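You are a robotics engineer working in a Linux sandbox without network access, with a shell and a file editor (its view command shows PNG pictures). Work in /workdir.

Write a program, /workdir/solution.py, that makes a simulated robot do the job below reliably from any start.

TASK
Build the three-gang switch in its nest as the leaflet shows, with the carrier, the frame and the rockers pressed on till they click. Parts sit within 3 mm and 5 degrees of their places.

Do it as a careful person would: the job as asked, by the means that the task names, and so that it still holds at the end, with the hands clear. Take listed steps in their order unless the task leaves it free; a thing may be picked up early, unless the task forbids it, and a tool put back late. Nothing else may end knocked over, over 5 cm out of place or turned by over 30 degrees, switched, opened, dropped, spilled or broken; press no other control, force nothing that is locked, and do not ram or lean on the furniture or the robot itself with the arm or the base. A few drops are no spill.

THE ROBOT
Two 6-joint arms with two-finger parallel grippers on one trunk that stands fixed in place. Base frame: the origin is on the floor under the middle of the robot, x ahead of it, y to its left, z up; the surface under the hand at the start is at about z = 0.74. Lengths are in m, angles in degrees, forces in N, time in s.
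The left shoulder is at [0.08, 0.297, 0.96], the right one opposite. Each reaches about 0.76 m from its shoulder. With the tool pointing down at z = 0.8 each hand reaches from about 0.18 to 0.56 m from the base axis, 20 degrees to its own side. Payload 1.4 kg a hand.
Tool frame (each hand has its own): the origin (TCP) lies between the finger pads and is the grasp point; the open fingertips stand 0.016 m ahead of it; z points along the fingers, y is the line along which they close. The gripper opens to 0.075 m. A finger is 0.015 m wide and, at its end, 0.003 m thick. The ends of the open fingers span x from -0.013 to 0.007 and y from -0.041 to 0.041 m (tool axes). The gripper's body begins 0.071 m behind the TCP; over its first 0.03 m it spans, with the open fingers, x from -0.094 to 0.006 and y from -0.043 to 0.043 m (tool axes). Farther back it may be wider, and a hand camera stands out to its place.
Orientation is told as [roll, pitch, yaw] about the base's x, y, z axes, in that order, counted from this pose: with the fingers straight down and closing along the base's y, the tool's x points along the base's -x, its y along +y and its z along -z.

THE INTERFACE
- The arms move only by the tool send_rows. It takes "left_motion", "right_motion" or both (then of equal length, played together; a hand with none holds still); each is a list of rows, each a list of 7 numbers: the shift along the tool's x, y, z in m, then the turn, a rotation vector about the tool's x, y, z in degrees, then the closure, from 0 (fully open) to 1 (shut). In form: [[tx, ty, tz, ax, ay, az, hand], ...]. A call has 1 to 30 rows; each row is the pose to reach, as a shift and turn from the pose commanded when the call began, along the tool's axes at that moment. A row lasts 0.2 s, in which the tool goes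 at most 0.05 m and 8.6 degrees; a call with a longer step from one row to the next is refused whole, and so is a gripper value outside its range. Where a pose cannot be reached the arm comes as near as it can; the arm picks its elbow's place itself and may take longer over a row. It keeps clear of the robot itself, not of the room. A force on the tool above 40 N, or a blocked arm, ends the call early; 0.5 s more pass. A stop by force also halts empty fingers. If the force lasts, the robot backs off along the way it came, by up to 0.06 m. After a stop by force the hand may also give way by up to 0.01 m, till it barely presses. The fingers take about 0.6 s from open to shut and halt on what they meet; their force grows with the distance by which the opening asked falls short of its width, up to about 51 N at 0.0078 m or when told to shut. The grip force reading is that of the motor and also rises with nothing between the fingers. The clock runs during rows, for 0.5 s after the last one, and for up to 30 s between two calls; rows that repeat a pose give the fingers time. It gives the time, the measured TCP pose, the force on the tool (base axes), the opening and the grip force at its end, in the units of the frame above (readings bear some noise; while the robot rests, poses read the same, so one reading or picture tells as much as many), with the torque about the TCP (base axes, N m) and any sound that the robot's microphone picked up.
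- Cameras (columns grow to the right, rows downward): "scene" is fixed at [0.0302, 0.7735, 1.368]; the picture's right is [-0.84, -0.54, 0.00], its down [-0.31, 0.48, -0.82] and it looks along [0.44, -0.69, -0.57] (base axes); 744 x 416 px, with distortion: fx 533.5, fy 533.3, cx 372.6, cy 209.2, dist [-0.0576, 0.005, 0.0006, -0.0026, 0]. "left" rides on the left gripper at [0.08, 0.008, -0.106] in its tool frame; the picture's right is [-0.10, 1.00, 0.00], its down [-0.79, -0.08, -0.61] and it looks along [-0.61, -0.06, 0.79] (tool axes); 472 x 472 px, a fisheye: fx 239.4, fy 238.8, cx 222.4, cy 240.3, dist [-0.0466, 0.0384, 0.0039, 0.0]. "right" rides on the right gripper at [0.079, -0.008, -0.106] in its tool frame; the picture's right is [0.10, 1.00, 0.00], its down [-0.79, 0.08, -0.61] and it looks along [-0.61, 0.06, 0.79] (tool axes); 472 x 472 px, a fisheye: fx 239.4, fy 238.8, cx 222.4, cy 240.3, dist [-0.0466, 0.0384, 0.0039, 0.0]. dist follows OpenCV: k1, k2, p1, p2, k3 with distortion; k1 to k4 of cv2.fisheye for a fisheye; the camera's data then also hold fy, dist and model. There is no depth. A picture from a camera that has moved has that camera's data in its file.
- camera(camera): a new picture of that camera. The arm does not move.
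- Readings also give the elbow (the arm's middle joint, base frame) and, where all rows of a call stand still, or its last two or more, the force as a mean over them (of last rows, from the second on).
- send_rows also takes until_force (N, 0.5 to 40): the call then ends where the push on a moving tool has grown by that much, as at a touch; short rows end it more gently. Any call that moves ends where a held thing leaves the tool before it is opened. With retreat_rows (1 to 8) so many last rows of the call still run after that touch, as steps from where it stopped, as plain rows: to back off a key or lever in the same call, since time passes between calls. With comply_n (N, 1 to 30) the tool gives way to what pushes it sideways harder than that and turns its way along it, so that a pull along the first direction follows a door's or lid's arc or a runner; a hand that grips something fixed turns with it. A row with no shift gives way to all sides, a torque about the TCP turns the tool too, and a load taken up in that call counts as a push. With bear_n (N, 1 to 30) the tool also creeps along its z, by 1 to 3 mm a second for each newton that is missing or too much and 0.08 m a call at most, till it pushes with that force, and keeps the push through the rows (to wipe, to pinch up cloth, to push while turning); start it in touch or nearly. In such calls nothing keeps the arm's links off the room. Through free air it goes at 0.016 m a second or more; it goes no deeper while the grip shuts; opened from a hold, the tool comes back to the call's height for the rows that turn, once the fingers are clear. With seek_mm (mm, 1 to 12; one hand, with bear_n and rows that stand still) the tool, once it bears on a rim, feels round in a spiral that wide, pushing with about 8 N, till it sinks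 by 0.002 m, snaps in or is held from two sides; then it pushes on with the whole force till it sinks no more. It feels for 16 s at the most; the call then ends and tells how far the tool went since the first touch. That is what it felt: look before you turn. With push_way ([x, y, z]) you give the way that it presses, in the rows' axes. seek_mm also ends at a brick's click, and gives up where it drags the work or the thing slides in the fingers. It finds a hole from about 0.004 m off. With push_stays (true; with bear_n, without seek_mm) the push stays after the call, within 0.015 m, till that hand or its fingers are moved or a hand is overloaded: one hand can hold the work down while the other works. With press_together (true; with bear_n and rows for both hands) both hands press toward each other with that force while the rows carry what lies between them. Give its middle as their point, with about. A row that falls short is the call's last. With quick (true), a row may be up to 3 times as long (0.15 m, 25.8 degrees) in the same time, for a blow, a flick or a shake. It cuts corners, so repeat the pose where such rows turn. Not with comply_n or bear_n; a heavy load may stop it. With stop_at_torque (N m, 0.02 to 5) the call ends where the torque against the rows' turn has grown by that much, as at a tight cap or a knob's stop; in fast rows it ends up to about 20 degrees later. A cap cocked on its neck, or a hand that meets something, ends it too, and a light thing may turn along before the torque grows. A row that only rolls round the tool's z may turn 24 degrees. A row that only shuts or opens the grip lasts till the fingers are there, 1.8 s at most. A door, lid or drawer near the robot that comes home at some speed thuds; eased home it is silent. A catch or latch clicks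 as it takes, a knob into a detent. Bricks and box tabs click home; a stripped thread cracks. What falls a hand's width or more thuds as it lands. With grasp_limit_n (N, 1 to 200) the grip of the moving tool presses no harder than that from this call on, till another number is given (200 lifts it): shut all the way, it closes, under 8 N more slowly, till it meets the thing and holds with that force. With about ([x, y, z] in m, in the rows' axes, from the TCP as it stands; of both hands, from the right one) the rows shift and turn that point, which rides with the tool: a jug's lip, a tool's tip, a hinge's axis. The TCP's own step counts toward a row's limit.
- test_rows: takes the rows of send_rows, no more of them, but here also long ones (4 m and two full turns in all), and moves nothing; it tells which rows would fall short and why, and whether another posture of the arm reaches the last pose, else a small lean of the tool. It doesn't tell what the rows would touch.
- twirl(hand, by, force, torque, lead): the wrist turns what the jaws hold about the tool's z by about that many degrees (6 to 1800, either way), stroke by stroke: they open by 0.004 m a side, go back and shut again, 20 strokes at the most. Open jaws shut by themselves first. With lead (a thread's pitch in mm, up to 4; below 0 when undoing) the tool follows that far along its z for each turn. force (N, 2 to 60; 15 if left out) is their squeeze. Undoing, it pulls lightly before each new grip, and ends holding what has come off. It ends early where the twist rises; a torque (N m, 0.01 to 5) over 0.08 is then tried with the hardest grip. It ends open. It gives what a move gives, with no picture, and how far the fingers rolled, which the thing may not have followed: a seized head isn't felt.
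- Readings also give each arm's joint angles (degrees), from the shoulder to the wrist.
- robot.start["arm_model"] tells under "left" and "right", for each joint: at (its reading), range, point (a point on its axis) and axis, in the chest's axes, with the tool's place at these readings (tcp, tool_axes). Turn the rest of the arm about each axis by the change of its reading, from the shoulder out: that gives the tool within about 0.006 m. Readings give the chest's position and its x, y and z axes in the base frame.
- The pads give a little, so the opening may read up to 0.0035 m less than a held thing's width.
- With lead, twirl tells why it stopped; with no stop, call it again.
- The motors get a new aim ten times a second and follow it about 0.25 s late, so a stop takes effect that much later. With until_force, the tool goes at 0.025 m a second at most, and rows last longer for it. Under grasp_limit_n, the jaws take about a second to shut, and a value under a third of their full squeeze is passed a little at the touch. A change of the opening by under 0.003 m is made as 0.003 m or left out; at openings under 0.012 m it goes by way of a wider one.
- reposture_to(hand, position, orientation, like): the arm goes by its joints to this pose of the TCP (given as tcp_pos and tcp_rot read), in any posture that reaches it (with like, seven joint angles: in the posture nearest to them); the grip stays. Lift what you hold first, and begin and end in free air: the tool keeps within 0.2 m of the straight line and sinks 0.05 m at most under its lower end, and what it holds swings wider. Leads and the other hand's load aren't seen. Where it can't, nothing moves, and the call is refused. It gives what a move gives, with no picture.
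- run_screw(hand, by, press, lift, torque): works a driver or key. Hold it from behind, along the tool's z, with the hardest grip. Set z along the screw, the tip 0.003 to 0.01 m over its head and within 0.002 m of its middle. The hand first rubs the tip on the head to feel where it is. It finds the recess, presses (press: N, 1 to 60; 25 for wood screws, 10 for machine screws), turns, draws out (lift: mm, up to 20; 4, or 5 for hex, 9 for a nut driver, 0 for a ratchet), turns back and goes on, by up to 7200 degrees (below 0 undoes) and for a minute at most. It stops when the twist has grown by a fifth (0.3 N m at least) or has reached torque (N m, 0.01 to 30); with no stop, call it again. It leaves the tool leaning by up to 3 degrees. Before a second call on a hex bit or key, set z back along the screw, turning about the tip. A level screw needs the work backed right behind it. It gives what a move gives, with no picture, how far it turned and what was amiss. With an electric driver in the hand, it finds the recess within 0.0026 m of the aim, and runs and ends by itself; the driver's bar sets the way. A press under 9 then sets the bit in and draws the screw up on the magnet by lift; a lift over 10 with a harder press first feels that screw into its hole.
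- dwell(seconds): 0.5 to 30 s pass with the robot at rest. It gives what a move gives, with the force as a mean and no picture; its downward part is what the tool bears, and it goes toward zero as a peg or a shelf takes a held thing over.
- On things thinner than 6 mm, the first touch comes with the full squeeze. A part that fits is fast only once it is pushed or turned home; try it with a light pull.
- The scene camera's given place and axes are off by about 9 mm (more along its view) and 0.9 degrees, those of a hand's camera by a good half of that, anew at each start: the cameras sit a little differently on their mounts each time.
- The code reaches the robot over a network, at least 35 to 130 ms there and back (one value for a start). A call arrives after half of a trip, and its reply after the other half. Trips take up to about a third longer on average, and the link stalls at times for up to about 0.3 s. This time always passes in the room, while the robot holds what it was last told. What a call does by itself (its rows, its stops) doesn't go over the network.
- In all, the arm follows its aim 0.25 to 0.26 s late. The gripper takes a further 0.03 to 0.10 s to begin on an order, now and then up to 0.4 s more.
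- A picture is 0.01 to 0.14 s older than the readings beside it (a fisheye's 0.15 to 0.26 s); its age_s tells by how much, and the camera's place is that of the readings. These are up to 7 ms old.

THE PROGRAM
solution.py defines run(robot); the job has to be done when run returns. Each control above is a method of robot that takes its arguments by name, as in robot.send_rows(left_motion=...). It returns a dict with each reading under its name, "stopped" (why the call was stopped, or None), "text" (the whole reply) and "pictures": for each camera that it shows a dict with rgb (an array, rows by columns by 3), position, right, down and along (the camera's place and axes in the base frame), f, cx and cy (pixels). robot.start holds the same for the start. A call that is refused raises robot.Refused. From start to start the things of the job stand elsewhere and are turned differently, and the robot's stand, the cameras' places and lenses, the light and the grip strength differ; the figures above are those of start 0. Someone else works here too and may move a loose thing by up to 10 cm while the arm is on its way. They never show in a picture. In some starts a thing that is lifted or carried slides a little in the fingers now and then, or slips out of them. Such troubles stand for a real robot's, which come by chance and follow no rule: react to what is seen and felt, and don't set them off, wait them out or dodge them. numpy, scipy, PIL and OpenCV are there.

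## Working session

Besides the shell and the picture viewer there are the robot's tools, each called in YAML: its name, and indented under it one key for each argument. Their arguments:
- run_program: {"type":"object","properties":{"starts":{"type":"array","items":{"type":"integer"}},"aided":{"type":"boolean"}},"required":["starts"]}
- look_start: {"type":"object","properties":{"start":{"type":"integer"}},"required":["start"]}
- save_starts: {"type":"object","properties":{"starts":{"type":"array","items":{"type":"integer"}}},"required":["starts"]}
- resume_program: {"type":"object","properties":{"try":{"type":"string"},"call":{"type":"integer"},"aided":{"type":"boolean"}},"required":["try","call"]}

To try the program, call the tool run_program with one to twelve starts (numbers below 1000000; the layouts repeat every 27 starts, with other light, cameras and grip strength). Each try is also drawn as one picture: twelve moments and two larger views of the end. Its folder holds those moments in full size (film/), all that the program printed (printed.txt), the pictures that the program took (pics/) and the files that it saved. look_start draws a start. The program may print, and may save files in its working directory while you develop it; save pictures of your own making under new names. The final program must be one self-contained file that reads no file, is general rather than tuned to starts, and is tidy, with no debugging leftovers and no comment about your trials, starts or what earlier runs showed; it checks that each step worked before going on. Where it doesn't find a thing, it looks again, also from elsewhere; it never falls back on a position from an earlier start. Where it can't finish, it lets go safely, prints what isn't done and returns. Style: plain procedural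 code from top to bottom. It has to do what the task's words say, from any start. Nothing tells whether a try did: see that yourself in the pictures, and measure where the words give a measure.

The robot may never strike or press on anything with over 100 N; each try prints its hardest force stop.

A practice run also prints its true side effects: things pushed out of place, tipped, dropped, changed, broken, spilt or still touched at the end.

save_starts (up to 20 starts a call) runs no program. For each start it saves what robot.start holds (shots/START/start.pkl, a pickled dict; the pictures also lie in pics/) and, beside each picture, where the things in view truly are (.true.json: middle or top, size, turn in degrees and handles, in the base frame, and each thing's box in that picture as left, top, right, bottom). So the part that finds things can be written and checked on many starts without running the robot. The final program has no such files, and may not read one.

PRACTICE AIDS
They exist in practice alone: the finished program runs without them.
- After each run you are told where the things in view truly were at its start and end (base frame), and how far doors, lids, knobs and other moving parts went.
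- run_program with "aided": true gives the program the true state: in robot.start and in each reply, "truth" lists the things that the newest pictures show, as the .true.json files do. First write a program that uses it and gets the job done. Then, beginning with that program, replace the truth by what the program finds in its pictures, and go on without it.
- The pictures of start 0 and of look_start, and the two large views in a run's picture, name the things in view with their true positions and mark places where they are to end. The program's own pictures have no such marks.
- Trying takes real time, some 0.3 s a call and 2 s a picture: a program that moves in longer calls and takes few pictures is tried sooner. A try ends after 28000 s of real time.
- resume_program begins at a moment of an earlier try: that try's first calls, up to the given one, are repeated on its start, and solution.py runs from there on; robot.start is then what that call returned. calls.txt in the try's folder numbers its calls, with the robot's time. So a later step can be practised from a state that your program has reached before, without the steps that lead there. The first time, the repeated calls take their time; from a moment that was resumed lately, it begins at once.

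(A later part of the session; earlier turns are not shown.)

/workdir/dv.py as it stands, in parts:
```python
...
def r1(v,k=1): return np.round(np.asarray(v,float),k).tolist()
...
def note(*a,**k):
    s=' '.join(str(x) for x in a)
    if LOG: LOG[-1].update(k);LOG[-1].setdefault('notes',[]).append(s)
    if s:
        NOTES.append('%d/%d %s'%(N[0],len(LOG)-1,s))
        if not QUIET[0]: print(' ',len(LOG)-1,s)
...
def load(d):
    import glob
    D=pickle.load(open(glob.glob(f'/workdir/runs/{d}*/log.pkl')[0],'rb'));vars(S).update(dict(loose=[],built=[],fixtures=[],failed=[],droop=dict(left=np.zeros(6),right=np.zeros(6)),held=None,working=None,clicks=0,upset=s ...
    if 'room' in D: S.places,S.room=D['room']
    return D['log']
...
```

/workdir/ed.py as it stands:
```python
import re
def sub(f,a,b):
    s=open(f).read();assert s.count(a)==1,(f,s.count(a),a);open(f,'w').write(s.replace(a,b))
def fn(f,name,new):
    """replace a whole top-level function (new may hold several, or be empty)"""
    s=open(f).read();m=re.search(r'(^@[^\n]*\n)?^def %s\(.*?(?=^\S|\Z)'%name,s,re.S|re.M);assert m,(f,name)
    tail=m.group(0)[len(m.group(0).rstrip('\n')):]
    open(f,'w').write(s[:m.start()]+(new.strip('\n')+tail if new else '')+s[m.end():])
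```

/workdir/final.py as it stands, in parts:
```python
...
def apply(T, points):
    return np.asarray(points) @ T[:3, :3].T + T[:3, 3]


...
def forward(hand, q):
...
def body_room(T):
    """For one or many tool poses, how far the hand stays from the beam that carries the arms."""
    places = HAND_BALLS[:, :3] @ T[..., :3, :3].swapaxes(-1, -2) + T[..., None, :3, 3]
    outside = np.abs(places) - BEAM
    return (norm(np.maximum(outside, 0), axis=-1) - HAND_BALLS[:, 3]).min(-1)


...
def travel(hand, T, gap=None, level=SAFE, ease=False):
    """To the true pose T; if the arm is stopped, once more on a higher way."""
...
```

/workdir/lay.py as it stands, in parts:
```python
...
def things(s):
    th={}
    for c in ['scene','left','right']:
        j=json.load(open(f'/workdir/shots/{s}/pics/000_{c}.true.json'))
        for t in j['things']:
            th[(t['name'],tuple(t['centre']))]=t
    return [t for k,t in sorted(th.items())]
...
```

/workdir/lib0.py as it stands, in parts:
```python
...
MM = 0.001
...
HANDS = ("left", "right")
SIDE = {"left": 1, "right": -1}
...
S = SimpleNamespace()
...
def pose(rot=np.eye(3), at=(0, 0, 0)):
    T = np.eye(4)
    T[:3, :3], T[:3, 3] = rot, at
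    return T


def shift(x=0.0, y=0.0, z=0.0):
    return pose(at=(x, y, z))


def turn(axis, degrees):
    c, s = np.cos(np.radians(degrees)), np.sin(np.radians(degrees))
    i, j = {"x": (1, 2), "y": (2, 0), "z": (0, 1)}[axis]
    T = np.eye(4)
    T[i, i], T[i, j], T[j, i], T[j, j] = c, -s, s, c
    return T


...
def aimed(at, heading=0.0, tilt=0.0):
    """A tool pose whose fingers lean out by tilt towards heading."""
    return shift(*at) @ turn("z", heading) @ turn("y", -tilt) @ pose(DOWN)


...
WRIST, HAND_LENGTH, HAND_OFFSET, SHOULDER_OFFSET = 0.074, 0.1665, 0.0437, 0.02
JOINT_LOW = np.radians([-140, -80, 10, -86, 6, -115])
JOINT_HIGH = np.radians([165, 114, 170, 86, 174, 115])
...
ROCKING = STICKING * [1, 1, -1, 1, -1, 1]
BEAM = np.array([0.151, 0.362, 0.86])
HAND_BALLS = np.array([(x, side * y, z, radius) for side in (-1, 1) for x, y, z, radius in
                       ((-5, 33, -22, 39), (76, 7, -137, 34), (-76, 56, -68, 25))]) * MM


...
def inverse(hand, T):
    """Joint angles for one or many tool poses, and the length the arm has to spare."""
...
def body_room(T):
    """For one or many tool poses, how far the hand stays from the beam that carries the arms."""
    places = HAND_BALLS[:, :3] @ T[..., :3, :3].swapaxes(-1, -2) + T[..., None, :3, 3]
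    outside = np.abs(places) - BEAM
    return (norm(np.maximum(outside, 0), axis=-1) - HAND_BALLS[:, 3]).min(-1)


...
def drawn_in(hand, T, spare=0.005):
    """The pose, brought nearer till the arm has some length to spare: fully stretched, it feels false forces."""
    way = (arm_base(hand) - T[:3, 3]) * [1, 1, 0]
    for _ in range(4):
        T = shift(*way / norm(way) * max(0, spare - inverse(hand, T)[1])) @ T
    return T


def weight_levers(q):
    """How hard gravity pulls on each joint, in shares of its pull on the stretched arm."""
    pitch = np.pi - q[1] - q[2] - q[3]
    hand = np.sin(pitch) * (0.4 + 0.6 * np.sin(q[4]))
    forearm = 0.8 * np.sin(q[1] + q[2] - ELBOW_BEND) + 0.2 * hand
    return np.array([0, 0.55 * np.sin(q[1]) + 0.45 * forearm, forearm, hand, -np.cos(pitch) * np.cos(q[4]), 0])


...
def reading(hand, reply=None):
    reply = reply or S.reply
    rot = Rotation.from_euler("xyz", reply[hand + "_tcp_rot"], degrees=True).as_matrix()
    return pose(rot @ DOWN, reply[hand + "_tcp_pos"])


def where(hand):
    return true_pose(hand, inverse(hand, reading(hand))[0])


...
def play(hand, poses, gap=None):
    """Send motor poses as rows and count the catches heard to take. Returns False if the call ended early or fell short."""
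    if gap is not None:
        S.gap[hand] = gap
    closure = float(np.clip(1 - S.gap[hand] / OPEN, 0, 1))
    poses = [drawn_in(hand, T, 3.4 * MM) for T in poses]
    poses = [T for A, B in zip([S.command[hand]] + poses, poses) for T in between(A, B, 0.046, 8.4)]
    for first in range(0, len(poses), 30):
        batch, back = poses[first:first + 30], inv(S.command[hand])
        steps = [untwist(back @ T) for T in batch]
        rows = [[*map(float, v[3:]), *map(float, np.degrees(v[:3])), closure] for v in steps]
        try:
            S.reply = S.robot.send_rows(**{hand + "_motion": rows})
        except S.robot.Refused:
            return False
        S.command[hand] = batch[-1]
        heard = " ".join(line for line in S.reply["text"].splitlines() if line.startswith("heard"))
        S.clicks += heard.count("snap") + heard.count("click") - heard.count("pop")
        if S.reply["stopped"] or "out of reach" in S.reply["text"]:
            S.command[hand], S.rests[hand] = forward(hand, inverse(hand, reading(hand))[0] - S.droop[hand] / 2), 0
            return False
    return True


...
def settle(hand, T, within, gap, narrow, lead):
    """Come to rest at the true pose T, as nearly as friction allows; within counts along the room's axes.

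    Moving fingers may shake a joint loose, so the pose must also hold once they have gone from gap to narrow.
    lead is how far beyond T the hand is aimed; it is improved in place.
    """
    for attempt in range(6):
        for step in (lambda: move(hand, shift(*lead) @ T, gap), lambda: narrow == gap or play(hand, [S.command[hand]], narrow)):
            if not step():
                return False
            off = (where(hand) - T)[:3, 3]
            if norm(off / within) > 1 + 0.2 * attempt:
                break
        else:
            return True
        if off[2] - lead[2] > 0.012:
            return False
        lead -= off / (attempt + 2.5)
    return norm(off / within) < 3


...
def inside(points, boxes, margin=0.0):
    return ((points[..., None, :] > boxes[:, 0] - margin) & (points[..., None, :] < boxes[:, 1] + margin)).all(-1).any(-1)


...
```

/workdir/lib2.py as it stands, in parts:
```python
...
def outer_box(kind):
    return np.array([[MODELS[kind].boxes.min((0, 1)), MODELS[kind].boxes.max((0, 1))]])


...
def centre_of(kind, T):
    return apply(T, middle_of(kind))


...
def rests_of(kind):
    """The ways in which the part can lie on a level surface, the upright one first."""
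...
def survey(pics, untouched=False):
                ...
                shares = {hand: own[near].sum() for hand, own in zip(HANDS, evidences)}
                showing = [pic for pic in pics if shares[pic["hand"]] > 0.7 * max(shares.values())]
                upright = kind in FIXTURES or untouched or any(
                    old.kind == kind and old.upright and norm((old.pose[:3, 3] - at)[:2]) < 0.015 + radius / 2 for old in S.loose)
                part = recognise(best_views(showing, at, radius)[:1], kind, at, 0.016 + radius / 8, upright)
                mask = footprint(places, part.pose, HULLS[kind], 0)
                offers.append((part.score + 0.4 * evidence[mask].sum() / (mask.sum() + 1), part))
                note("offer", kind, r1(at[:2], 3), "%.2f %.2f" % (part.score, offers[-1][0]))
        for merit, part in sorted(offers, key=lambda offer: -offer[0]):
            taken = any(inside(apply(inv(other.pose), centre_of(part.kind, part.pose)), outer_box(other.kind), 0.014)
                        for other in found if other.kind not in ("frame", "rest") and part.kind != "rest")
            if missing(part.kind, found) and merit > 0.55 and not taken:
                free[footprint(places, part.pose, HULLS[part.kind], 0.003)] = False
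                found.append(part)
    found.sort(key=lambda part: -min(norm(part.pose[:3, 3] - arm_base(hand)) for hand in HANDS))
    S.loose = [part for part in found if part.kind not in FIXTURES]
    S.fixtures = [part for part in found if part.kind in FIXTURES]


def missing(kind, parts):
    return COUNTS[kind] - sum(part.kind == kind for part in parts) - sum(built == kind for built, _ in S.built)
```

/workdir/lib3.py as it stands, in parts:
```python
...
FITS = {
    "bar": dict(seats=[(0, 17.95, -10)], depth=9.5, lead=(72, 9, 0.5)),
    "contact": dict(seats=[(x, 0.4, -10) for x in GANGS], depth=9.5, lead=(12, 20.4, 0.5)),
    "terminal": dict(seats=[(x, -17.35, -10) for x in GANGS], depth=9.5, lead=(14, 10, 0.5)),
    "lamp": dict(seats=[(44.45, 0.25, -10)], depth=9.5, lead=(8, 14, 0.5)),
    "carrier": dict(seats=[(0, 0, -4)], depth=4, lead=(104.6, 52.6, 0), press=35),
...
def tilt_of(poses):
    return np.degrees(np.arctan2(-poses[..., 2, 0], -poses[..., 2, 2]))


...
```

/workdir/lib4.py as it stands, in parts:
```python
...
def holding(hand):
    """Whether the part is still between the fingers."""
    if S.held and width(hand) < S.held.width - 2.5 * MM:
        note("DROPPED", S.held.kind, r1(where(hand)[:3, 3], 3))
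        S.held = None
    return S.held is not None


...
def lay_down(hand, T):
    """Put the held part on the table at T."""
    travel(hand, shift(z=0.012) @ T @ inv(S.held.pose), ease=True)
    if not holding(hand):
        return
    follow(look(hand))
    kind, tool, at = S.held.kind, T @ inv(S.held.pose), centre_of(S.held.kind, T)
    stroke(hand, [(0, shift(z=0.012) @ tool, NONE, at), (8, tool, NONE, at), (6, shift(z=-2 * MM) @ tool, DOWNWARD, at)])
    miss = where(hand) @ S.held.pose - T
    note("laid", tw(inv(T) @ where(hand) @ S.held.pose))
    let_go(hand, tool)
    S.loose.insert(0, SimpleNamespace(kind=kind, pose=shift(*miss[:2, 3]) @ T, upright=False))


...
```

```bash
cd /workdir; ./ev.sh 049_start218 | cut -c1-900;./ev.sh 049_start213 | cut -c1-700; ./ev.sh 049_start197 | cut -c1-500
```

```text
#### runs/049_start218
bar0 88/38 c.86 [3.3l t24] p.93 w-1.0 s.79 LOST@101/40 FOUND0.71@105/42 SURVEY[] c.86^0.0 [12.8l DRAG t-54>] p.87 dragged@147/59 c.84^0.0 c.85^-0.0 [16.4r t-36>] p.88 w-1.3 s.66 !right hand out of reach, approached as@169/65 !right hand out of reach, approached as@170/65 !right hand out of reach, approached as@172/66 laid@172/66 c.72 c.88 [4.6r t33] p.91 w-1.3 s.72 !stopped in row 5 (right hand): the hel@201/72 DROPPED@206/72 =inf SURVEY[] c.71 [4.7l sk-8 t21] p.86 w-1.0 s.78 !stopped in row 12 (left hand): the for@266/96 f1 =0.3
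contact0 282/101 c.80 [5.4r t42>] p.68 w-1.0 s.33 laid@298/104 c.94 c.91 [2.4l t15] p.92 w-1.0 s.74 f1 =0.9
contact1 363/125 c.90 [2.5l t18] p.89 w-1.0 s.77 LOST@373/127 FOUND0.83@377/129 [18.1l t108>] w-13.0 FOUND0.84@387/131 [21.8l t-132>] w-12.0 SURVEY[] c.76^-0.3 [13.6l DRAG t123>] p.82 dragged@439/150 c.78^-0.3 [12.6l DRAG t123>] p.72 dragged@453/153 c.77^-0.3 [12.6l DRAG t127>] p.77 dragged@466/156 c.74^-0.3 [12.5l DRAG t138>] p.74 dragged@478/159 c.76^0.0 [10.4l t54>] p.63 w6.8 c.73^0.0 [10.8l sk-8 t-36>] p.81 !left hand out of reach, approached as @503/165 c.72^-0.0 [11.9l t54>] p.65 w-1.0 s.67 laid@526/170 c.89 [4.0l t21] p.90 w-1.3 s.74 f1 =0.4
terminal0 557/180 c.89 c.92 [5.3r t36>] p.97 w-1.2 s.75 LOST@571/183 SURVEY[] c.87^0.0 [15.6r DRAG t138>] p.94 dragged@617/202 c.83^0.0 [18.1r t114>] p.84 w-1.2 s.78 laid@637/207 c.71^0.0 [16.3l t54] p.63 w-1.2 s.66 f1 =-0.5
terminal1 698/226 c.80 [3.2r t21] p.38 c.17^0.0 [NONE] SURVEY[] c.80 [4.6r t21] p.93 w-1.3 s.75 f2 =0.2
lamp0 770/256 c.80 [4.2l t27] p.80 w-1.3 s.78 LOST@782/258 SURVEY[] c.81^0.0 [11.0l t-36>] p.78 w-1.0 s.78 !left hand out of reach, approached as @837/278 !left hand out of reach, approached as @838/278 !left hand out of reach, approached as @840/279 laid@840/279 c.79 c.78 [3.7r t18] p.80 w-1.3 s.74 f1 =0.5
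carrier0 881/291 c.89 [2.4l t18] p.88 w-1.0 s.86 LOST@893/293 SURVEY[] c.91 [3.9l t18] p.90 w-1.0 s.87 f1 =1.2 snap20 =-0.1
toggle1 1029/340 c.81 c.79 [2.9l t18] p.71 w-0.8 s.71 LOST@1043/343 SURVEY[] c.73^0.4 c.69^0.4 [6.6l t99>] p.75 w-1.0 s.68 laid@1096/366 c.69^0.4 [4.8l t30] p.83 w-0.8 s.64 f1 =0.4
frame0 1128/376 c.79 [5.8r t21] p.83 w-1.2 s.78 !stopped in row 6 (right hand): the hel@1137/378 DROPPED@1137/378 SURVEY[] c.84 [5.9r t18] p.86 w-1.1 s.83 LOST@1190/398 SURVEY[] c.84 c.83 [7.1r t18] p.80 w-1.2 s.79 f1 =0.7 snap24 =-0.9
rocker0 1281/430 c.81 [4.8r t33] p.85 w-1.0 s.81 LOST@1293/432 SURVEY[] c.81 [5.5r t27] p.78 w-0.7 s.71 f1 =0.9
rocker2 1364/458 c.89 [3.4r t24] p.87 w-1.0 s.84 f1 =1.9 snap16 =1.0 P28 P32 =0.7
rocker1 1427/475 c.89 c.89 [2.9l t18] p.90 w-1.0 s.84 f2 =1.1 snap12 =-0.4
#### runs/049_start213
ready: 75/32 nest 0.18 | 77/33 nest 0.26 | 79/34 nest 0.28
bar0 88/38 c.74 [4.0l t27] p.85 w-1.3 s.71 LOST@100/40 SURVEY[] c.74 [4.1l t27] p.85 w-1.3 s.76 f1 =0.2
contact0 163/66 c.86 [4.9l t36] p0.10 c.29^-1.0 [NONE] FOUND0.57@173/71 SURVEY[] c.85 [6.0l t36] p.90 w-1.1 s.73 LOST@220/89 FOUND0.71@224/91 SURVEY[] c.84 [6.5l sk8 t48>] p.77 w-1.2 s.72 laid@273/110 c.89 [2.5l t15] p.84 w-1.1 s.72 f1 =0.5
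terminal2 385/145 c.84 [3.1l t21] p.95 w-1.0 s.75 LOST@396/147 FOUND0.71@400/149 SURVEY[('holder',1)] c.77^-0.0 c.67^-0.0 [12.6l sk-28 t-36>] p.66 p.66 w-1.3 s.35 laid@460/171 c.68^0.0 c.64^-0.0 [10.0r t-36>] p.63 p.68 c.36^-0.0 [NONE] SURVEY[] c.87 [3.2l t18] p.93 w-1.3 s.74 f1 =-0.0
terminal1 550/205 c.64^-0.0 c.60^-0.0 [10.2r t-36>] p.73 c.67^-0.0 c.60^-0.0 [10.4l t54>] !left hand out of reach, approached as @574/212 !left hand out of reach, approached as @575/212 c.72^-0.0 c.66^-0.0 [11.2r t-36>] p.61 p.69 c.66^0.0 [13.2l sk-36 t-36>] p.94 w-1.3 s.74 laid@615/223 c.83 [2.8l t15] p.95 w-1.0 s.77 f3 =0.1
lamp0 655/235 c.80 [8.3l t54>] p.76 w-1.0 s.66 LOST@669/237 FOUND0.85@673/239 [15.4r sk8 t54>] w-8.0 SURVEY[] c.80 [12.0l t51] p.85 w-1.3 s.71 f1 =0.5
carrier0 748/265 c.94 [2.8l t21] p.91 w-1.2 s.88 LOST@760/267 SURVEY[] c.93 [4.2l t21] p.92 w-0.9 s.88 f2 =1.3 snap20 =-0.2
toggle0 842/299 c.71^0.4 [6.6l t63>] p.77 w-0.8 s.57 LOST@853/301 !left hand out of reach, approached as @854/301 !left hand out of reach, approached as @855/301 n.24 !left hand out of reach, approached as @857/302 !left hand out of reach, approached as @858/302 FOUND0.37@859/303 SURVEY[] c.65 c.59 [3.6l t27] p.61 w-1.1 s.68 f1 =0.3
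frame0 985/346 c.86 [6.3r t27] p.85 w-1.1 s.79 LOST@996/348 SURVEY[] c.85 [7.8r t27] p.73 w-1.1 s.69 n.29 n.28 n.22 f2 laid@1057/372 c.80 c.83 [4.8l t12] p.82 w-1.2 s.79 f1 =0.3 snap20 =-0.5
rocker0 1111/389 c.86 [7.1l t54>] p.82 w-1.2 s.66 laid@1123/392 c.89 [2.9l t18] p.88 w-0.9 s.82 f1 =1.7 snap20 =0.5
rocker2 1174/406 c.89 [4.7r t27] p.88 w-0.8 s.85 LOST@1187/408 SURVEY[] c.85 [6.2r t27] p.87 w-0.8 s.84 f1 =1.4 snap16 =0.7
rocker1 1268/438 c.84 [5.6l sk15 t30] p.73 w-0.6 s.40 f2 =1.3 snap20 =0.4
#### runs/049_start197
bar0 88/38 c.82 [2.7l t18] p.95 w-1.3 s.77 LOST@99/40 SURVEY[] c.86 [3.4l t-0] p.93 w-1.1 s.73 f2 =inf FOUND0.97@165/68 [22.6l t-138>] w-1.3 s.75 laid@176/70 c.88 [3.9l t-0] p.88 w-1.1 s.72 f1 =-0.3
contact0 208/80 c.91 [2.3l t15] p.92 w-1.4 s.78 LOST@220/82 SURVEY[] c.94 [3.7l t33] p.92 w-1.4 s.76 f1 =0.4
terminal0 334/124 c.90 [5.8l t45>] p.91 w-1.2 s.69 LOST@348/126 SURVEY[] c.91 [6.9l t45>] p.90 w-1.4 s.71 laid@399/147 c.85 [2.5l t9] p.98 w-1.0 s.75 f1 =-0.1
lamp0 480/173 c.84 [3.3l t18] p.80 w-1.2 s.72 LOST@490/175 SURVEY[] c.84 [4.8l t18] p.76 w-1.2 s.70 f1 =1.2
carrier0 553/201 c.94 [2.1l t15] p.92 w-1.0 s.88 LOST@564/203 SURVEY[] c.94 [3.6l t33] p.93 w-1.0 s.91 f1 =1.0 snap20 =-0.2
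toggle2 673/241 c.65 [2.9l t18] p.57 w-1.3 s.58 f1 =0.0
toggle1 700/249 c.80 [2.7l t12] p.74 w-0.6 s.62 LOST@715/251 FOUND1.08@719/253 [14.6l t-12>] w-1.3 s.70 laid@730/255 c.80^-1.0 [12.6l DRAG t-171>] p.80 dragged@745/258 c.82^-1.0 c.77^-1.0 [12.4r DRAG t-141>] p.84 dragged@762/263 c.78^-1.0 [12.4r DRAG t-159>] p.80 dragged@774/266 c.78^-1.0 [18.6r sk-15 t144>] p.78 w-0.9 s.65 laid@793/271 c.72^0.4 [4.7l t30] p.80 w-1.3 s.66 f1 =0.2
frame0 829/281 c.88 [6.5r t27] p.85 w-1.2 s.79 LOST@840/283 SURVEY[] c.87 [8.0r t27] p.85 w-1.2 s.78 f2 =0.3 snap20 =-0.1
rocker0 923/314 c.92 [3.3l t12] p.91 w-0.6 s.89 LOST@937/316 FOUND0.97@941/318 [8.8l sk-8 t15>] w-0.6 s.64 laid@955/320 c.89 [2.4l t12] p.91 w-1.0 s.87 f1 =1.1 snap16 =0.3
rocker2 1005/335 c.91 [2.7l t15] p.91 w-1.0 s.87 f1 =1.9 snap16 =0.7
rocker1 1049/348 c.89 [2.5l t12] p.87 w-1.0 s.81 f1 =1.4 snap16 =0.3
```

```bash
cd /workdir; grep -v offer runs/049_start196/notes.txt | sed -n '/done carrier/,$p' | head -50 | cut -c1-260; sed -n '1025,1095p' runs/049_start196/calls.txt | cut -c1-150 | head -80
```

```text
== done carrier0 call 1005 t 2633
1007/352 nest 0.71
1009/353 nest 0.70
1039/367 SURVEY []
1041/368 close toggle 0.70 [0.733, -0.051] up 1.0 [-0.001, -0.002, -0.001]
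1041/368 PLAN toggle 0 12.7 r sk0 way -90 tilt 57 tip [0.0, 4.0, 24.5] 
1043/369 pre 0.81 [2.7 -2.0 -0.6|0.2 0.1 0.8]
1056/371 rests [0.78, 0.5, 0.63, 0.47, 0.6, 0.44]
1056/371 close toggle 0.74 [0.733, -0.05] up 1.0 [0.001, 0.001, 0.001]
1056/371 PLAN toggle 0 22.1 r sk8 way -90 tilt 60 tip [0.0, 4.0, 24.5] -> [0.38, 0.12] 120 up 1.0
1058/372 pre 0.82 [-0.3 -1.9 -1.5|0.1 0.2 3.7]
1065/372 off [-0.6, 0.2, -1.7] jump [4.1, 1.0, 10.8] w -24.0
1071/374 rests [0.39, 0.62, 0.59, 0.6, 0.51, 0.46]
1071/374 close toggle 0.62 [0.735, -0.048] up 0.4 [-0.001, -0.004, -0.002]
1075/376 rests [0.21, 0.73, 0.58, 0.55, 0.48, 0.25]
1075/376 close toggle 0.69 [0.406, -0.018] up 0.4 [-0.003, 0.001, 0.0]
1080/378 rests [0.41, 0.69, 0.53, 0.45, 0.46, 0.43]
1080/378 close toggle 0.65 [0.403, -0.017] up 0.4 [0.003, -0.004, -0.0]
1080/378 PLAN toggle 0 9.1 l sk0 way 0 tilt 51 tip [4.7, 0.0, 24.5] 
1083/379 pre 0.79 [-0.2 0.7 -0.5|-1.7 -0.3 0.8]
1087/379 off [0.1, 0.4, -0.6] jump [-0.2, -0.2, 0.3] w -1.3
1088/380 shut 0.60 [0.9 -0.1 0.2|-0.0 -0.0 -0.0]
1090/380 REPLY left hand out of reach, approached as far as the arm can: row 2 (row 2: joint 4 at its end (1 is at the shoulder); short by 0.006 m and 3.0 degrees)
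1091/380 LOST toggle
1092/380 REPLY left hand out of reach, approached as far as the arm can: row 1 (row 1: joint 4 at its end (1 is at the shoulder); short by 0.032 m and 0.0 degrees)
1093/380 REPLY left hand out of reach, approached as far as the arm can: row 1 (row 1: joint 4 at its end (1 is at the shoulder); short by 0.012 m and 0.0 degrees)
1094/380 REPLY right hand out of reach, approached as far as the arm can: row 21 (row 21: the arm would meet the other arm; short by 0.03 m and 2.0 degrees)
1095/380 REPLY right hand out of reach, approached as far as the arm can: row 2 (row 2: the arm would meet the other arm; short by 0.017 m and 1.0 degrees)
1096/381 nest 0.74
1097/381 REPLY right hand out of reach, approached as far as the arm can: row 2 (row 2: the arm would meet the other arm; short by 0.003 m and 4.0 degrees)
1098/381 REPLY right hand out of reach, approached as far as the arm can: row 2 (row 2: the arm would meet the other arm; short by 0.004 m and 6.0 degrees)
1099/382 nest 0.74
1099/382 FOUND toggle [0.83, 0.81, 0.81, 0.79] [-65.7, -49.4, 70.4] up -0.17
1099/382 PLAN toggle 0 11.7 l sk0 way 180 tilt 135 tip [0.0, 0.0, 21.5] -> [0.38, -0.11] 15 up 0.0
1105/382 REPLY left hand out of reach, approached as far as the arm can: row 1 (row 1: joint 4 at its end (1 is at the shoulder); short by 0.009 m and 0.0 degrees)
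1106/382 REPLY left hand out of reach, approached as far as the arm can: row 1 (row 1: joint 4 at its end (1 is at the shoulder); short by 0.031 m and 0.0 degrees)
1115/382 off [-1.1, -0.5, 0.7] jump [1.3, 0.2, -0.7] w -20.0
1124/383 nest 0.75
1126/384 nest 0.70
1156/398 SURVEY []
1160/400 rests [0.35, 0.41, 0.38, 0.42, 0.41, 0.39]
1160/400 close toggle 0.42 [0.746, -0.058] up 0.0 [0.056, 0.011, 0.003]
1160/400 PLAN toggle 0 NONE
1162/401 nest 0.75
1164/402 nest 0.71
1194/416 SURVEY []
1198/418 rests [0.37, 0.7, 0.59, 0.66, 0.53, 0.47]
1198/418 close toggle 0.66 [0.728, -0.056] up 0.4 [0.004, 0.0, -0.0]
1202/420 rests [0.23, 0.67, 0.79, 0.52, 0.57, 0.27]
1202/420 close toggle 0.75 [0.377, 0.007] up 0.4 [-0.001, 0.004, -0.0]
1025 2672.8 s send_rows
1026 2675.2 s send_rows
1027 2675.2 s camera
1028 2678.0 s send_rows
1029 2678.1 s camera
1030 2681.1 s send_rows
1031 2681.1 s camera
1032 2683.7 s send_rows
1033 2683.8 s camera
1034 2686.6 s send_rows
1035 2686.7 s camera
1036 2689.7 s send_rows
1037 2689.7 s camera
1038 2692.3 s send_rows
1039 2692.4 s camera
1040 2705.9 s send_rows
1041 2706.1 s camera
1042 2715.6 s send_rows
1043 2715.8 s camera
1044 2720.5 s send_rows
1045 2736.2 s send_rows
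1046 2770.8 s send_rows
1047 2786.1 s send_rows
1048 2794.9 s send_rows
1049 2815.3 s send_rows
1050 2819.6 s send_rows
1051 2823.7 s send_rows
1052 2825.8 s send_rows
1053 2828.3 s send_rows
1054 2828.6 s camera
1055 2831.9 s send_rows
1056 2832.2 s camera
1057 2852.3 s send_rows
1058 2852.6 s camera
1059 2857.4 s send_rows
1060 2861.8 s send_rows
1061 2866.6 s send_rows
1062 2871.2 s send_rows
1063 2875.6 s send_rows
1064 2877.1 s send_rows
1065 2878.7 s send_rows
1066 2880.0 s send_rows
1067 2882.0 s send_rows
1068 2884.8 s send_rows
1069 2885.1 s camera
1070 2887.5 s send_rows
1071 2887.7 s camera
1072 2898.1 s send_rows
1073 2898.3 s camera
1074 2902.8 s send_rows
1075 2903.0 s camera
1076 2927.3 s send_rows
1077 2932.9 s send_rows
1078 2933.1 s camera
1079 2937.2 s send_rows
1080 2937.5 s camera
1081 2954.7 s send_rows
1082 2957.5 s send_rows
1083 2957.7 s camera
1084 2962.4 s send_rows
1085 2967.2 s send_rows
1086 2968.5 s send_rows
1087 2970.1 s send_rows
1088 2970.4 s camera
1089 2972.6 s send_rows
1090 2973.8 s send_rows
1091 2975.3 s send_rows
1092 2976.9 s send_rows
1093 2978.2 s send_rows
1094 2983.3 s send_rows
1095 2984.6 s send_rows
```

```bash
cd /workdir; grep -H "out of reach" runs/04[0-9]*/notes.txt | sed -E 's/runs.//; s/.notes.txt//; s/REPLY //; s/ hand out of reach, approached as far as the arm can//; s/\(1 is at the shoulder\)//' | cut -c1-150 | awk -F: '{c[$1]++; if (c[$1]<=7) print}' | head -60; grep -v offer runs/049_start218/notes.txt | grep -B6 -A6 "266/96 REPLY" | cut -c1-200
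```

```text
049_start196:1090/380 left: row 2 (row 2: joint 4 at its end ; short by 0.006 m and 3.0 degrees)
049_start196:1092/380 left: row 1 (row 1: joint 4 at its end ; short by 0.032 m and 0.0 degrees)
049_start196:1093/380 left: row 1 (row 1: joint 4 at its end ; short by 0.012 m and 0.0 degrees)
049_start196:1094/380 right: row 21 (row 21: the arm would meet the other arm; short by 0.03 m and 2.0 degrees)
049_start196:1095/380 right: row 2 (row 2: the arm would meet the other arm; short by 0.017 m and 1.0 degrees)
049_start196:1097/381 right: row 2 (row 2: the arm would meet the other arm; short by 0.003 m and 4.0 degrees)
049_start196:1098/381 right: row 2 (row 2: the arm would meet the other arm; short by 0.004 m and 6.0 degrees)
049_start213:574/212 left: row 15 (row 15: joint 4 at its end ; short by 0.019 m and 4.0 degrees)
049_start213:575/212 left: row 2 (row 2: joint 4 at its end ; short by 0.016 m and 4.0 degrees)
049_start213:854/301 left: row 1 (row 1: joint 4 at its end ; short by 0.013 m and 0.0 degrees)
049_start213:855/301 left: row 1 (row 1: joint 4 at its end ; short by 0.019 m and 0.0 degrees)
049_start213:857/302 left: row 1 (row 1: joint 4 at its end ; short by 0.013 m and 0.0 degrees)
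049_start213:858/302 left: row 1 (row 1: joint 4 at its end ; short by 0.035 m and 0.0 degrees)
049_start218:169/65 right: row 26 (row 26: the arm would meet the robot's body; short by 0.003 m and 0.0 degrees)
049_start218:170/65 right: row 5 (row 5: the arm would meet the robot's body; short by 0.022 m and 0.0 degrees)
049_start218:172/66 right: row 1 (row 1: the arm would meet the robot's body; short by 0.04 m and 1.0 degrees)
049_start218:503/165 left: row 2 (row 2: joint 6 at its end ; short by 0.01 m and 1.0 degrees)
049_start218:837/278 left: row 7 (row 7: the arm would meet the robot's body; short by 0.009 m and 0.0 degrees)
049_start218:838/278 left: row 8 (row 8: the arm would meet the robot's body; short by 0.015 m and 0.0 degrees)
049_start218:840/279 left: row 1 (row 1: the arm would meet the robot's body; short by 0.021 m and 1.0 degrees)
254/94 pre 0.86 [-1.2 3.5 -0.4|0.3 -0.0 0.0]
259/94 off [0.4, -0.4, -0.1] jump [-0.0, 0.1, -0.0] w -1.0
260/95 shut 0.78 [-0.3 0.2 -0.2|0.1 -0.1 0.2]
== held bar0 call 261 t 669
264/96 held 0.76 0.77 0.79 [-0.0 -0.1 0.0|0.0 -0.3 -0.1] 
264/96 nest 0.77
266/96 REPLY stopped in row 12 (left hand): the force on the tool passed its limit at 40 N (the readings are from after the stop); the commanded pose is now the measured one
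266/96 AT [0.534, 0.03, 0.784] force [-1.3, -0.5, 0.4] spare 9.4 rows 29 stroke
267/97 nest 0.76
267/97 miss [-2.0 -0.6 3.2|-0.7 0.6 -0.1]
271/98 nest 0.81
277/99 nest 0.84
279/100 nest 0.83
```

```bash
cd /workdir; cat lay.py | head -30; python - <<'E'
import sys;sys.path.insert(0,'/workdir')
from lay import things
import numpy as np
for s in range(27):
    o=[]
    for t in things(s):
        if isinstance(t,str): t=things(s)[t]
        c=np.array(t['centre']);r=min(np.hypot(c[0]-.06,c[1]-y) for y in(.3,-.3))
        if r>.655 and c[0]<.8 and any(k in t['name'] for k in('bar','lamp block','terminal','contact','plunger','carrier','gold','rocker')): o.append('%s %.3f'%(t['name'].split()[-1],r))
    if o: print(s,o)
E
```

```text
import json,glob,pickle,numpy as np
def things(s):
    th={}
    for c in ['scene','left','right']:
        j=json.load(open(f'/workdir/shots/{s}/pics/000_{c}.true.json'))
        for t in j['things']:
            th[(t['name'],tuple(t['centre']))]=t
    return [t for k,t in sorted(th.items())]
if __name__=='__main__':
  for s in list(range(31))+[54,55,1000,2000]:
    th=things(s)
    d=[(min(np.hypot(t['centre'][0]-.06,t['centre'][1]-y) for y in (.3,-.3)),t['name'].split()[-1]) for t in th]
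    d.sort(reverse=True)
    f=[t for t in th if t['name']=='gold frame'][0]
    print(s,len(th),' '.join(f'{n}:{a:.3f}' for a,n in d[:5]),'| min %.2f'%d[-1][0],'| frame',f['centre'],f['tilt'],f['foot_top_z'], [ (t['name'],t['tilt'],t['foot_top_z']) for t in th if t['name']!='gold frame' and (t['tilt'] or t['foot_top_z'][0]!=0.74)])
0 ['rocker 0.666']
3 ['carrier 0.656', 'rocker 0.661']
5 ['toggle 0.687', 'toggle 0.662', 'terminal 0.661']
7 ['toggle 0.724']
8 ['terminal 0.655']
10 ['rocker 0.674']
11 ['bar 0.670', 'terminal 0.695']
14 ['rocker 0.667']
16 ['toggle 0.678']
17 ['terminal 0.684']
18 ['toggle 0.656', 'rocker 0.684']
19 ['toggle 0.657', 'toggle 0.679', 'rocker 0.700']
20 ['toggle 0.710']
21 ['toggle 0.683']
22 ['terminal 0.683']
23 ['contact 0.669', 'rocker 0.726']
24 ['block 0.687']
25 ['frame 0.720']
26 ['toggle 0.680']
```

```bash
cd /workdir; cat > t54.py <<'E'
from dv import *
from lib5 import *
import re
for run,idx in (('049_start218',65),('049_start218',278)):
    L=load(run);l=L[idx];h=l['hand'];q=l['q'];T=forward(h,q)
    W=apply(T,[-HAND_OFFSET,0,-HAND_LENGTH]);p=np.pi-q[1]-q[2]-q[3];out=np.array([np.cos(q[0]),-SIDE[h]*np.sin(q[0]),0]);W4=W-WRIST*(out*np.sin(p)-np.array([0,0,np.cos(p)]))
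    print(h,r1(np.degrees(q)),r1(T[:3,3],3),'tilt',round(tilt_of(T)),'room',round(body_room(T)*1000),'W',r1(W,3),'W4',r1(W4,3))
E
python t54.py; grep -v offer runs/049_start218/notes.txt | grep -B7 -A6 "169/65 REPLY" | cut -c1-200;  grep -v offer runs/049_start218/notes.txt | grep -B5 -A6 "837/278 REPLY" | cut -c1-200; grep -v offer runs/049_start213/notes.txt | grep -B3 -A3 "574/212 REPLY" | cut -c1-200;
```

```text
right [45.5, 54.6, 90.2, -18.3, 68.3, -21.1] [0.44, 0.154, 0.775] tilt 56 room 198 W [0.4, 0.046, 0.903] W4 [0.358, 0.003, 0.947]
left [18.8, 55.7, 86.1, -1.5, 133.7, 44.0] [0.611, 0.21, 0.767] tilt 56 room 300 W [0.518, 0.144, 0.896] W4 [0.473, 0.159, 0.953]
152/61 close bar 0.84 [0.426, 0.143] up 0.0 [0.008, 0.002, -0.0]
158/63 rests [0.58, 0.89, 0.48]
158/63 close bar 0.85 [0.434, 0.145] up -0.0 [0.003, 0.002, 0.0]
158/63 PLAN bar 0 16.4 r sk0 way -90 tilt -36 tip [-0.0, -4.3, 7.5] -> [0.32, 0.18] -90 up 1.0
161/64 pre 0.88 [-1.1 -1.6 0.6|-0.2 0.2 -0.2]
166/64 off [0.5, -0.3, 0.4] jump [-0.1, 0.1, 0.0] w -1.3
167/65 shut 0.66 [1.4 0.3 -0.3|-0.0 -0.3 0.1]
169/65 REPLY right hand out of reach, approached as far as the arm can: row 26 (row 26: the arm would meet the robot's body; short by 0.003 m and 0.0 degrees)
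170/65 REPLY right hand out of reach, approached as far as the arm can: row 5 (row 5: the arm would meet the robot's body; short by 0.022 m and 0.0 degrees)
171/66 held 0.80 0.63 0.89 [0.0 0.2 1.5|0.0 4.4 -0.1] 
172/66 REPLY right hand out of reach, approached as far as the arm can: row 1 (row 1: the arm would meet the robot's body; short by 0.04 m and 1.0 degrees)
172/66 laid [-3.7 0.7 81.7|0.2 0.2 0.1]
185/68 rests [0.76, 0.21, 0.64]
185/68 close bar 0.72 [0.321, 0.184] up 1.0 [-0.005, -0.004, -0.0]
822/276 close lamp 0.81 [0.613, 0.222] up 0.0 [0.0, -0.003, -0.0]
822/276 PLAN lamp 0 11.0 l sk0 way -90 tilt -36 tip [-0.0, -3.0, 7.5] -> [0.32, 0.0] -75 up 1.0
825/277 pre 0.78 [0.2 0.3 0.5|0.1 -0.9 -0.0]
833/277 off [0.1, 0.4, 0.8] jump [0.0, -0.1, 0.5] w -1.0
834/278 shut 0.78 [-0.5 0.0 0.1|0.0 -0.0 0.0]
837/278 REPLY left hand out of reach, approached as far as the arm can: row 7 (row 7: the arm would meet the robot's body; short by 0.009 m and 0.0 degrees)
838/278 REPLY left hand out of reach, approached as far as the arm can: row 8 (row 8: the arm would meet the robot's body; short by 0.015 m and 0.0 degrees)
839/279 held 0.79 0.40 0.70 [0.7 0.1 -0.1|-0.0 1.5 0.0] 
840/279 REPLY left hand out of reach, approached as far as the arm can: row 1 (row 1: the arm would meet the robot's body; short by 0.021 m and 1.0 degrees)
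840/279 laid [-1.8 0.3 27.6|0.0 0.0 -0.1]
851/281 rests [0.83, 0.57, 0.41, 0.75]
851/281 close lamp 0.79 [0.32, 0.002] up 1.0 [-0.001, -0.002, -0.0]
572/212 rests [0.59, 0.45, 0.64, 0.62]
572/212 close terminal 0.60 [0.415, 0.136] up -0.0 [0.009, 0.009, 0.0]
572/212 PLAN terminal 1 10.4 l sk0 way 0 tilt 54 tip [-3.0, 0.0, 7.5] -> [0.42, 0.08] -75 up 1.0
574/212 REPLY left hand out of reach, approached as far as the arm can: row 15 (row 15: joint 4 at its end (1 is at the shoulder); short by 0.019 m and 4.0 degrees)
575/212 REPLY left hand out of reach, approached as far as the arm can: row 2 (row 2: joint 4 at its end (1 is at the shoulder); short by 0.016 m and 4.0 degrees)
583/214 rests [0.54, 0.39, 0.76, 0.67]
583/214 close terminal 0.72 [0.424, 0.145] up -0.0 [-0.009, -0.01, -0.0]
```

```bash
cd /workdir; sed -i "s/('049_start218',65),('049_start218',278)/('049_start218',66),('049_start218',279)/" t54.py; python t54.py; python - <<'E'
import pickle
D=pickle.load(open('/workdir/shots/0/start.pkl','rb'))
print(D['arm_model']['left'])
E
```

```text
right [78.8, 57.6, 64.0, 44.7, 127.7, -108.4] [0.297, 0.203, 0.852] tilt -40 room 16 W [0.157, 0.191, 0.952] W4 [0.154, 0.174, 1.024]
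left [71.4, 40.1, 113.7, 20.6, 128.8, -91.6] [0.309, -0.007, 0.793] tilt -39 room 19 W [0.174, -0.04, 0.895] W4 [0.172, -0.034, 0.969]
{'at': [9.42, 13.19, 0.0, 92.91, 73.78, 89.95, 9.43], 'range': [[-148.0, 173.0], [-88.0, 118.0], [0.0, 0.0], [2.0, 175.0], [-88.0, 88.0], [2.0, 178.0], [-118.0, 118.0]], 'point': [[0.06, 0.3, -0.0409], [0.0797, 0.2967, 0.0], [0.0797, 0.2967, 0.0], [0.1392, 0.2868, 0.257], [0.3878, 0.2456, 0.2467], [0.4269, 0.2391, 0.1728], [0.388, 0.2455, 0.1374]], 'axis': [[0.0, 0.0, -1.0], [0.1637, 0.9865, 0.0], [0.0, 0.0, 0.0], [0.1637, 0.9865, 0.0], [0.1637, 0.9865, 0.0], [0.9865, -0.1637, 0.002], [-0.0018, 0.0011, 1.0]], 'slides': [False, False, False, False, False, False, False], 'tcp': [0.3443, 0.2454, 0.0063], 'tool_axes': [[-1.0, -0.0001, -0.0018], [-0.0001, 1.0, -0.0011], [0.0018, -0.0011, -1.0]]}
```

```bash
cd /workdir; python - <<'E'
from ed import *
# wrist vs trunk
sub('lib0.py','''BEAM = np.array([0.151, 0.362, 0.86])
HAND_BALLS = np.array([(x, side * y, z, radius) for side in (-1, 1) for x, y, z, radius in
                       ((-5, 33, -22, 39), (76, 7, -137, 34), (-76, 56, -68, 25))]) * MM
''','''# Balls that stand for the hand and the wrist, and for each the corner of the part of the robot's body that it must avoid.
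HAND_BALLS = np.array([(x, side * y, z, radius) for side in (-1, 1) for x, y, z, radius in
                       ((-5, 33, -22, 39), (76, 7, -137, 34), (-76, 56, -68, 25))] + [(-44, 0, -166, 30)]) * MM
BODY = np.array([(0.151, 0.362, 0.86)] * 6 + [(0.151, 0.25, 1.2)])
''')
sub('lib0.py','''    """For one or many tool poses, how far the hand stays from the beam that carries the arms."""''','''    """For one or many tool poses, how far the hand stays from the robot's body."""''')
sub('lib0.py','np.abs(places) - BEAM','np.abs(places) - BODY')
sub('lib0.py','''def weight_levers(q):''','''def unbent(hand, T):
    """The pose, pitched and rolled about the TCP till the wrist's joints are within their ranges."""
    for _ in range(6):
        q = inverse(hand, T)[0]
        over = q - np.clip(q, JOINT_LOW - np.radians(1), JOINT_HIGH + np.radians(1))
        if not over[3] and not over[5]:
            break
        pitch = cv2.Rodrigues(-0.6 * over[3] * np.array([SIDE[hand] * np.sin(q[0]), np.cos(q[0]), 0]))[0]
        T = pose(pitch @ T[:3, :3], T[:3, 3]) @ turn("z", SIDE[hand] * np.degrees(over[5]))
    return T


def weight_levers(q):''')
sub('lib0.py','poses = [drawn_in(hand, T, 3.4 * MM) for T in poses]','poses = [drawn_in(hand, unbent(hand, T), 3.4 * MM) for T in poses]')
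sub('lib0.py','''            off = (where(hand) - T)[:3, 3]
''','''            off = (where(hand) - T)[:3, 3]
            note("settle", attempt, r1(off / MM), "spare %.1f" % (inverse(hand, reading(hand))[1] / MM), "t %.0f" % S.reply["time_s"]) if attempt else None
''')
sub('lib4.py','''    """Put the held part on the table at T."""
    travel(hand, shift(z=0.012) @ T @ inv(S.held.pose), ease=True)
    if not holding(hand):
''','''    """Put the held part on the table at T or, if the hand does not get there, where it came from."""
    for T in (T, S.held.taken_from):
        if travel(hand, shift(z=0.012) @ T @ inv(S.held.pose), ease=True) or not holding(hand):
            break
    if not holding(hand):
''')
# survey margin
sub('lib2.py','''        for merit, part in sorted(offers, key=lambda offer: -offer[0]):
            taken = any(inside(apply(inv(other.pose), centre_of(part.kind, part.pose)), outer_box(other.kind), 0.014)
                        for other in found if other.kind not in ("frame", "rest") and part.kind != "rest")
            if missing(part.kind, found) and merit > 0.55 and not taken:
''','''        offers.sort(key=lambda offer: -offer[0])
        for (margin, least), (merit, part) in itertools.product(((0.014, 0.7), (0.003, 0.78), (0.014, 0.55)), offers):
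            taken = any(inside(apply(inv(other.pose), centre_of(part.kind, part.pose)), outer_box(other.kind), margin)
                        for other in found if other.kind not in ("frame", "rest") and part.kind != "rest")
            if missing(part.kind, found) and merit > least and not taken:
''')
E
python - <<'E'
import sys;sys.path.insert(0,'/workdir')
from dv import *
from lib5 import *
for h in HANDS:
  for T in (aimed((.35,.3*SIDE[h],.86),0,54),aimed((.4,.3*SIDE[h],.84),125,0),aimed((.4,.3*SIDE[h],.84),-125,0)):
    U=unbent(h,T);print(r1(np.degrees(inverse(h,T)[0])),r1(np.degrees(inverse(h,U)[0])),r1(tilt_of(U)))
for k in FITS: print(k,[r1(r[2,:3],2) for r in rests_of(k)])
E
grep -n "def test\|^print\|^for" t18.py | head; cat t18.py
```

```text
[-0.0, -17.8, 165.4, -21.6, 90.0, -0.0] [-0.0, -17.8, 165.4, -21.6, 90.0, -0.0] 54.0
[-6.5, 17.9, 117.0, 45.0, 90.0, 118.5] [-6.6, 18.3, 116.6, 45.2, 90.0, 115.8] -0.0
[6.5, 17.9, 117.0, 45.0, 90.0, -118.5] [6.6, 18.3, 116.6, 45.2, 90.0, -115.8] -0.0
[0.0, -17.8, 165.4, -21.6, 90.0, 0.0] [0.0, -17.8, 165.4, -21.6, 90.0, 0.0] 54.0
[6.5, 17.9, 117.0, 45.0, 90.0, -118.5] [6.6, 18.3, 116.6, 45.2, 90.0, -115.8] -0.0
[-6.5, 17.9, 117.0, 45.0, 90.0, 118.5] [-6.6, 18.3, 116.6, 45.2, 90.0, 115.8] -0.0
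bar [[0.0, 0.0, 1.0], [0.0, -1.0, 0.0], [0.0, 0.0, -1.0]]
contact [[0.0, 0.0, 1.0], [0.0, 0.0, -1.0], [0.0, -0.97, -0.25], [-1.0, 0.0, 0.0]]
terminal [[0.0, 0.0, 1.0], [0.0, -1.0, 0.0], [-1.0, 0.0, 0.0], [0.0, 0.0, -1.0]]
lamp [[0.0, 0.0, 1.0], [0.0, -1.0, 0.0], [-1.0, 0.0, 0.0], [0.0, 0.0, -1.0]]
carrier [[0.0, 0.0, 1.0], [0.0, 0.0, -1.0]]
toggle [[0.0, 0.0, 1.0], [-0.91, 0.0, 0.41], [0.0, -0.92, 0.4], [-1.0, 0.0, 0.0], [0.0, -1.0, 0.0], [0.0, 0.0, -1.0]]
frame [[0.0, 0.0, 1.0], [0.0, 0.0, -1.0]]
rocker [[0.0, 0.0, 1.0], [-1.0, 0.0, 0.0], [0.0, 0.0, -1.0]]
5:for s in eval(sys.argv[1]):
from t17 import *
from t13 import K,things
import time,pickle
QUIET[0]=True
for s in eval(sys.argv[1]):
    P=pics_of(s);t=time.time();NOTES.clear();survey(P);t=time.time()-t
    out=[];M=[]
    for th in things(s%27):
        if th['name'] not in K: continue
        k=K[th['name']];c=[p for p in S.loose if p.kind==k]
        p=min(c,key=lambda p:norm(p.pose[:2,3]-th['centre'][:2])) if c else None
        if p is None or norm(centre_of(k,p.pose)-th['centre'])>.035: out.append('MISS %s %s'%(k,th['centre']))
        else: M.append((th,p))
    A=np.array([centre_of(p.kind,p.pose)[:2] for _,p in M]);B=np.array([th['centre'][:2] for th,_ in M])
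    f=lambda v:(A-A.mean(0))@turn('z',v[2])[:2,:2].T+A.mean(0)+v[:2]-B
    v=least_squares(lambda v:f(v).ravel()/MM,[0,0,0],loss='soft_l1').x
    for (th,p),d in zip(M,f(v)/MM):
        dy=(yaw_of(p.pose)+v[2]-th['yaw']+90)%180-90;ti=np.degrees(np.arccos(min(1,p.pose[2,2])))
        if abs(dy)>10 or abs(ti-th['tilt'])>2 or p.score<.55 or norm(d)>7 or th['tilt']: out.append('%s %s s%.2f d%s yaw%.0f tilt%.0f/%s'%(p.kind,th['centre'][:2],p.score,r1(d,0),dy,ti,th['tilt']))
    print(s,'%.1fs'%t,len(S.loose),'gauge',r1(v*[1e3,1e3,1]),'rms %.1f'%np.sqrt((f(v)**2).mean()*2e6),[(f.kind,round(float(f.score),2)) for f in S.fixtures],'; '.join(out))
    if len(sys.argv)>2: print('\n'.join(n for n in NOTES if sys.argv[2] in n))
    pickle.dump({k:v for k,v in vars(S).items() if k not in('robot','reply')},open(f'sv{s}.pkl','wb'))
    if len(sys.argv)>3:
        tot=0;w=1e-9
        for p in P:
            rgb,valid,pl=from_above(p,TABLE+.012);a=valid*view_worth(p,pl);tot=tot+rgb*a[...,None];w=w+a
        im=np.clip(tot/w[...,None],0,255).astype(np.uint8)[...,::-1].copy();im[S.room<.004]//=2
        im=cv2.resize(np.ascontiguousarray(im.transpose(1,0,2)[::-1,::-1]),None,fx=1.2,fy=1.2)
        for p in S.loose+S.fixtures: cv2.putText(im,'%s%.0f'%(p.kind[:4],p.score*100),(int((.66-p.pose[1,3])*600)+6,int((.86-p.pose[0,3])*600)),0,.4,(0,255,255),1,cv2.LINE_AA)
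        globals().setdefault('ims',[]).append(im);mont(ims,2)
```

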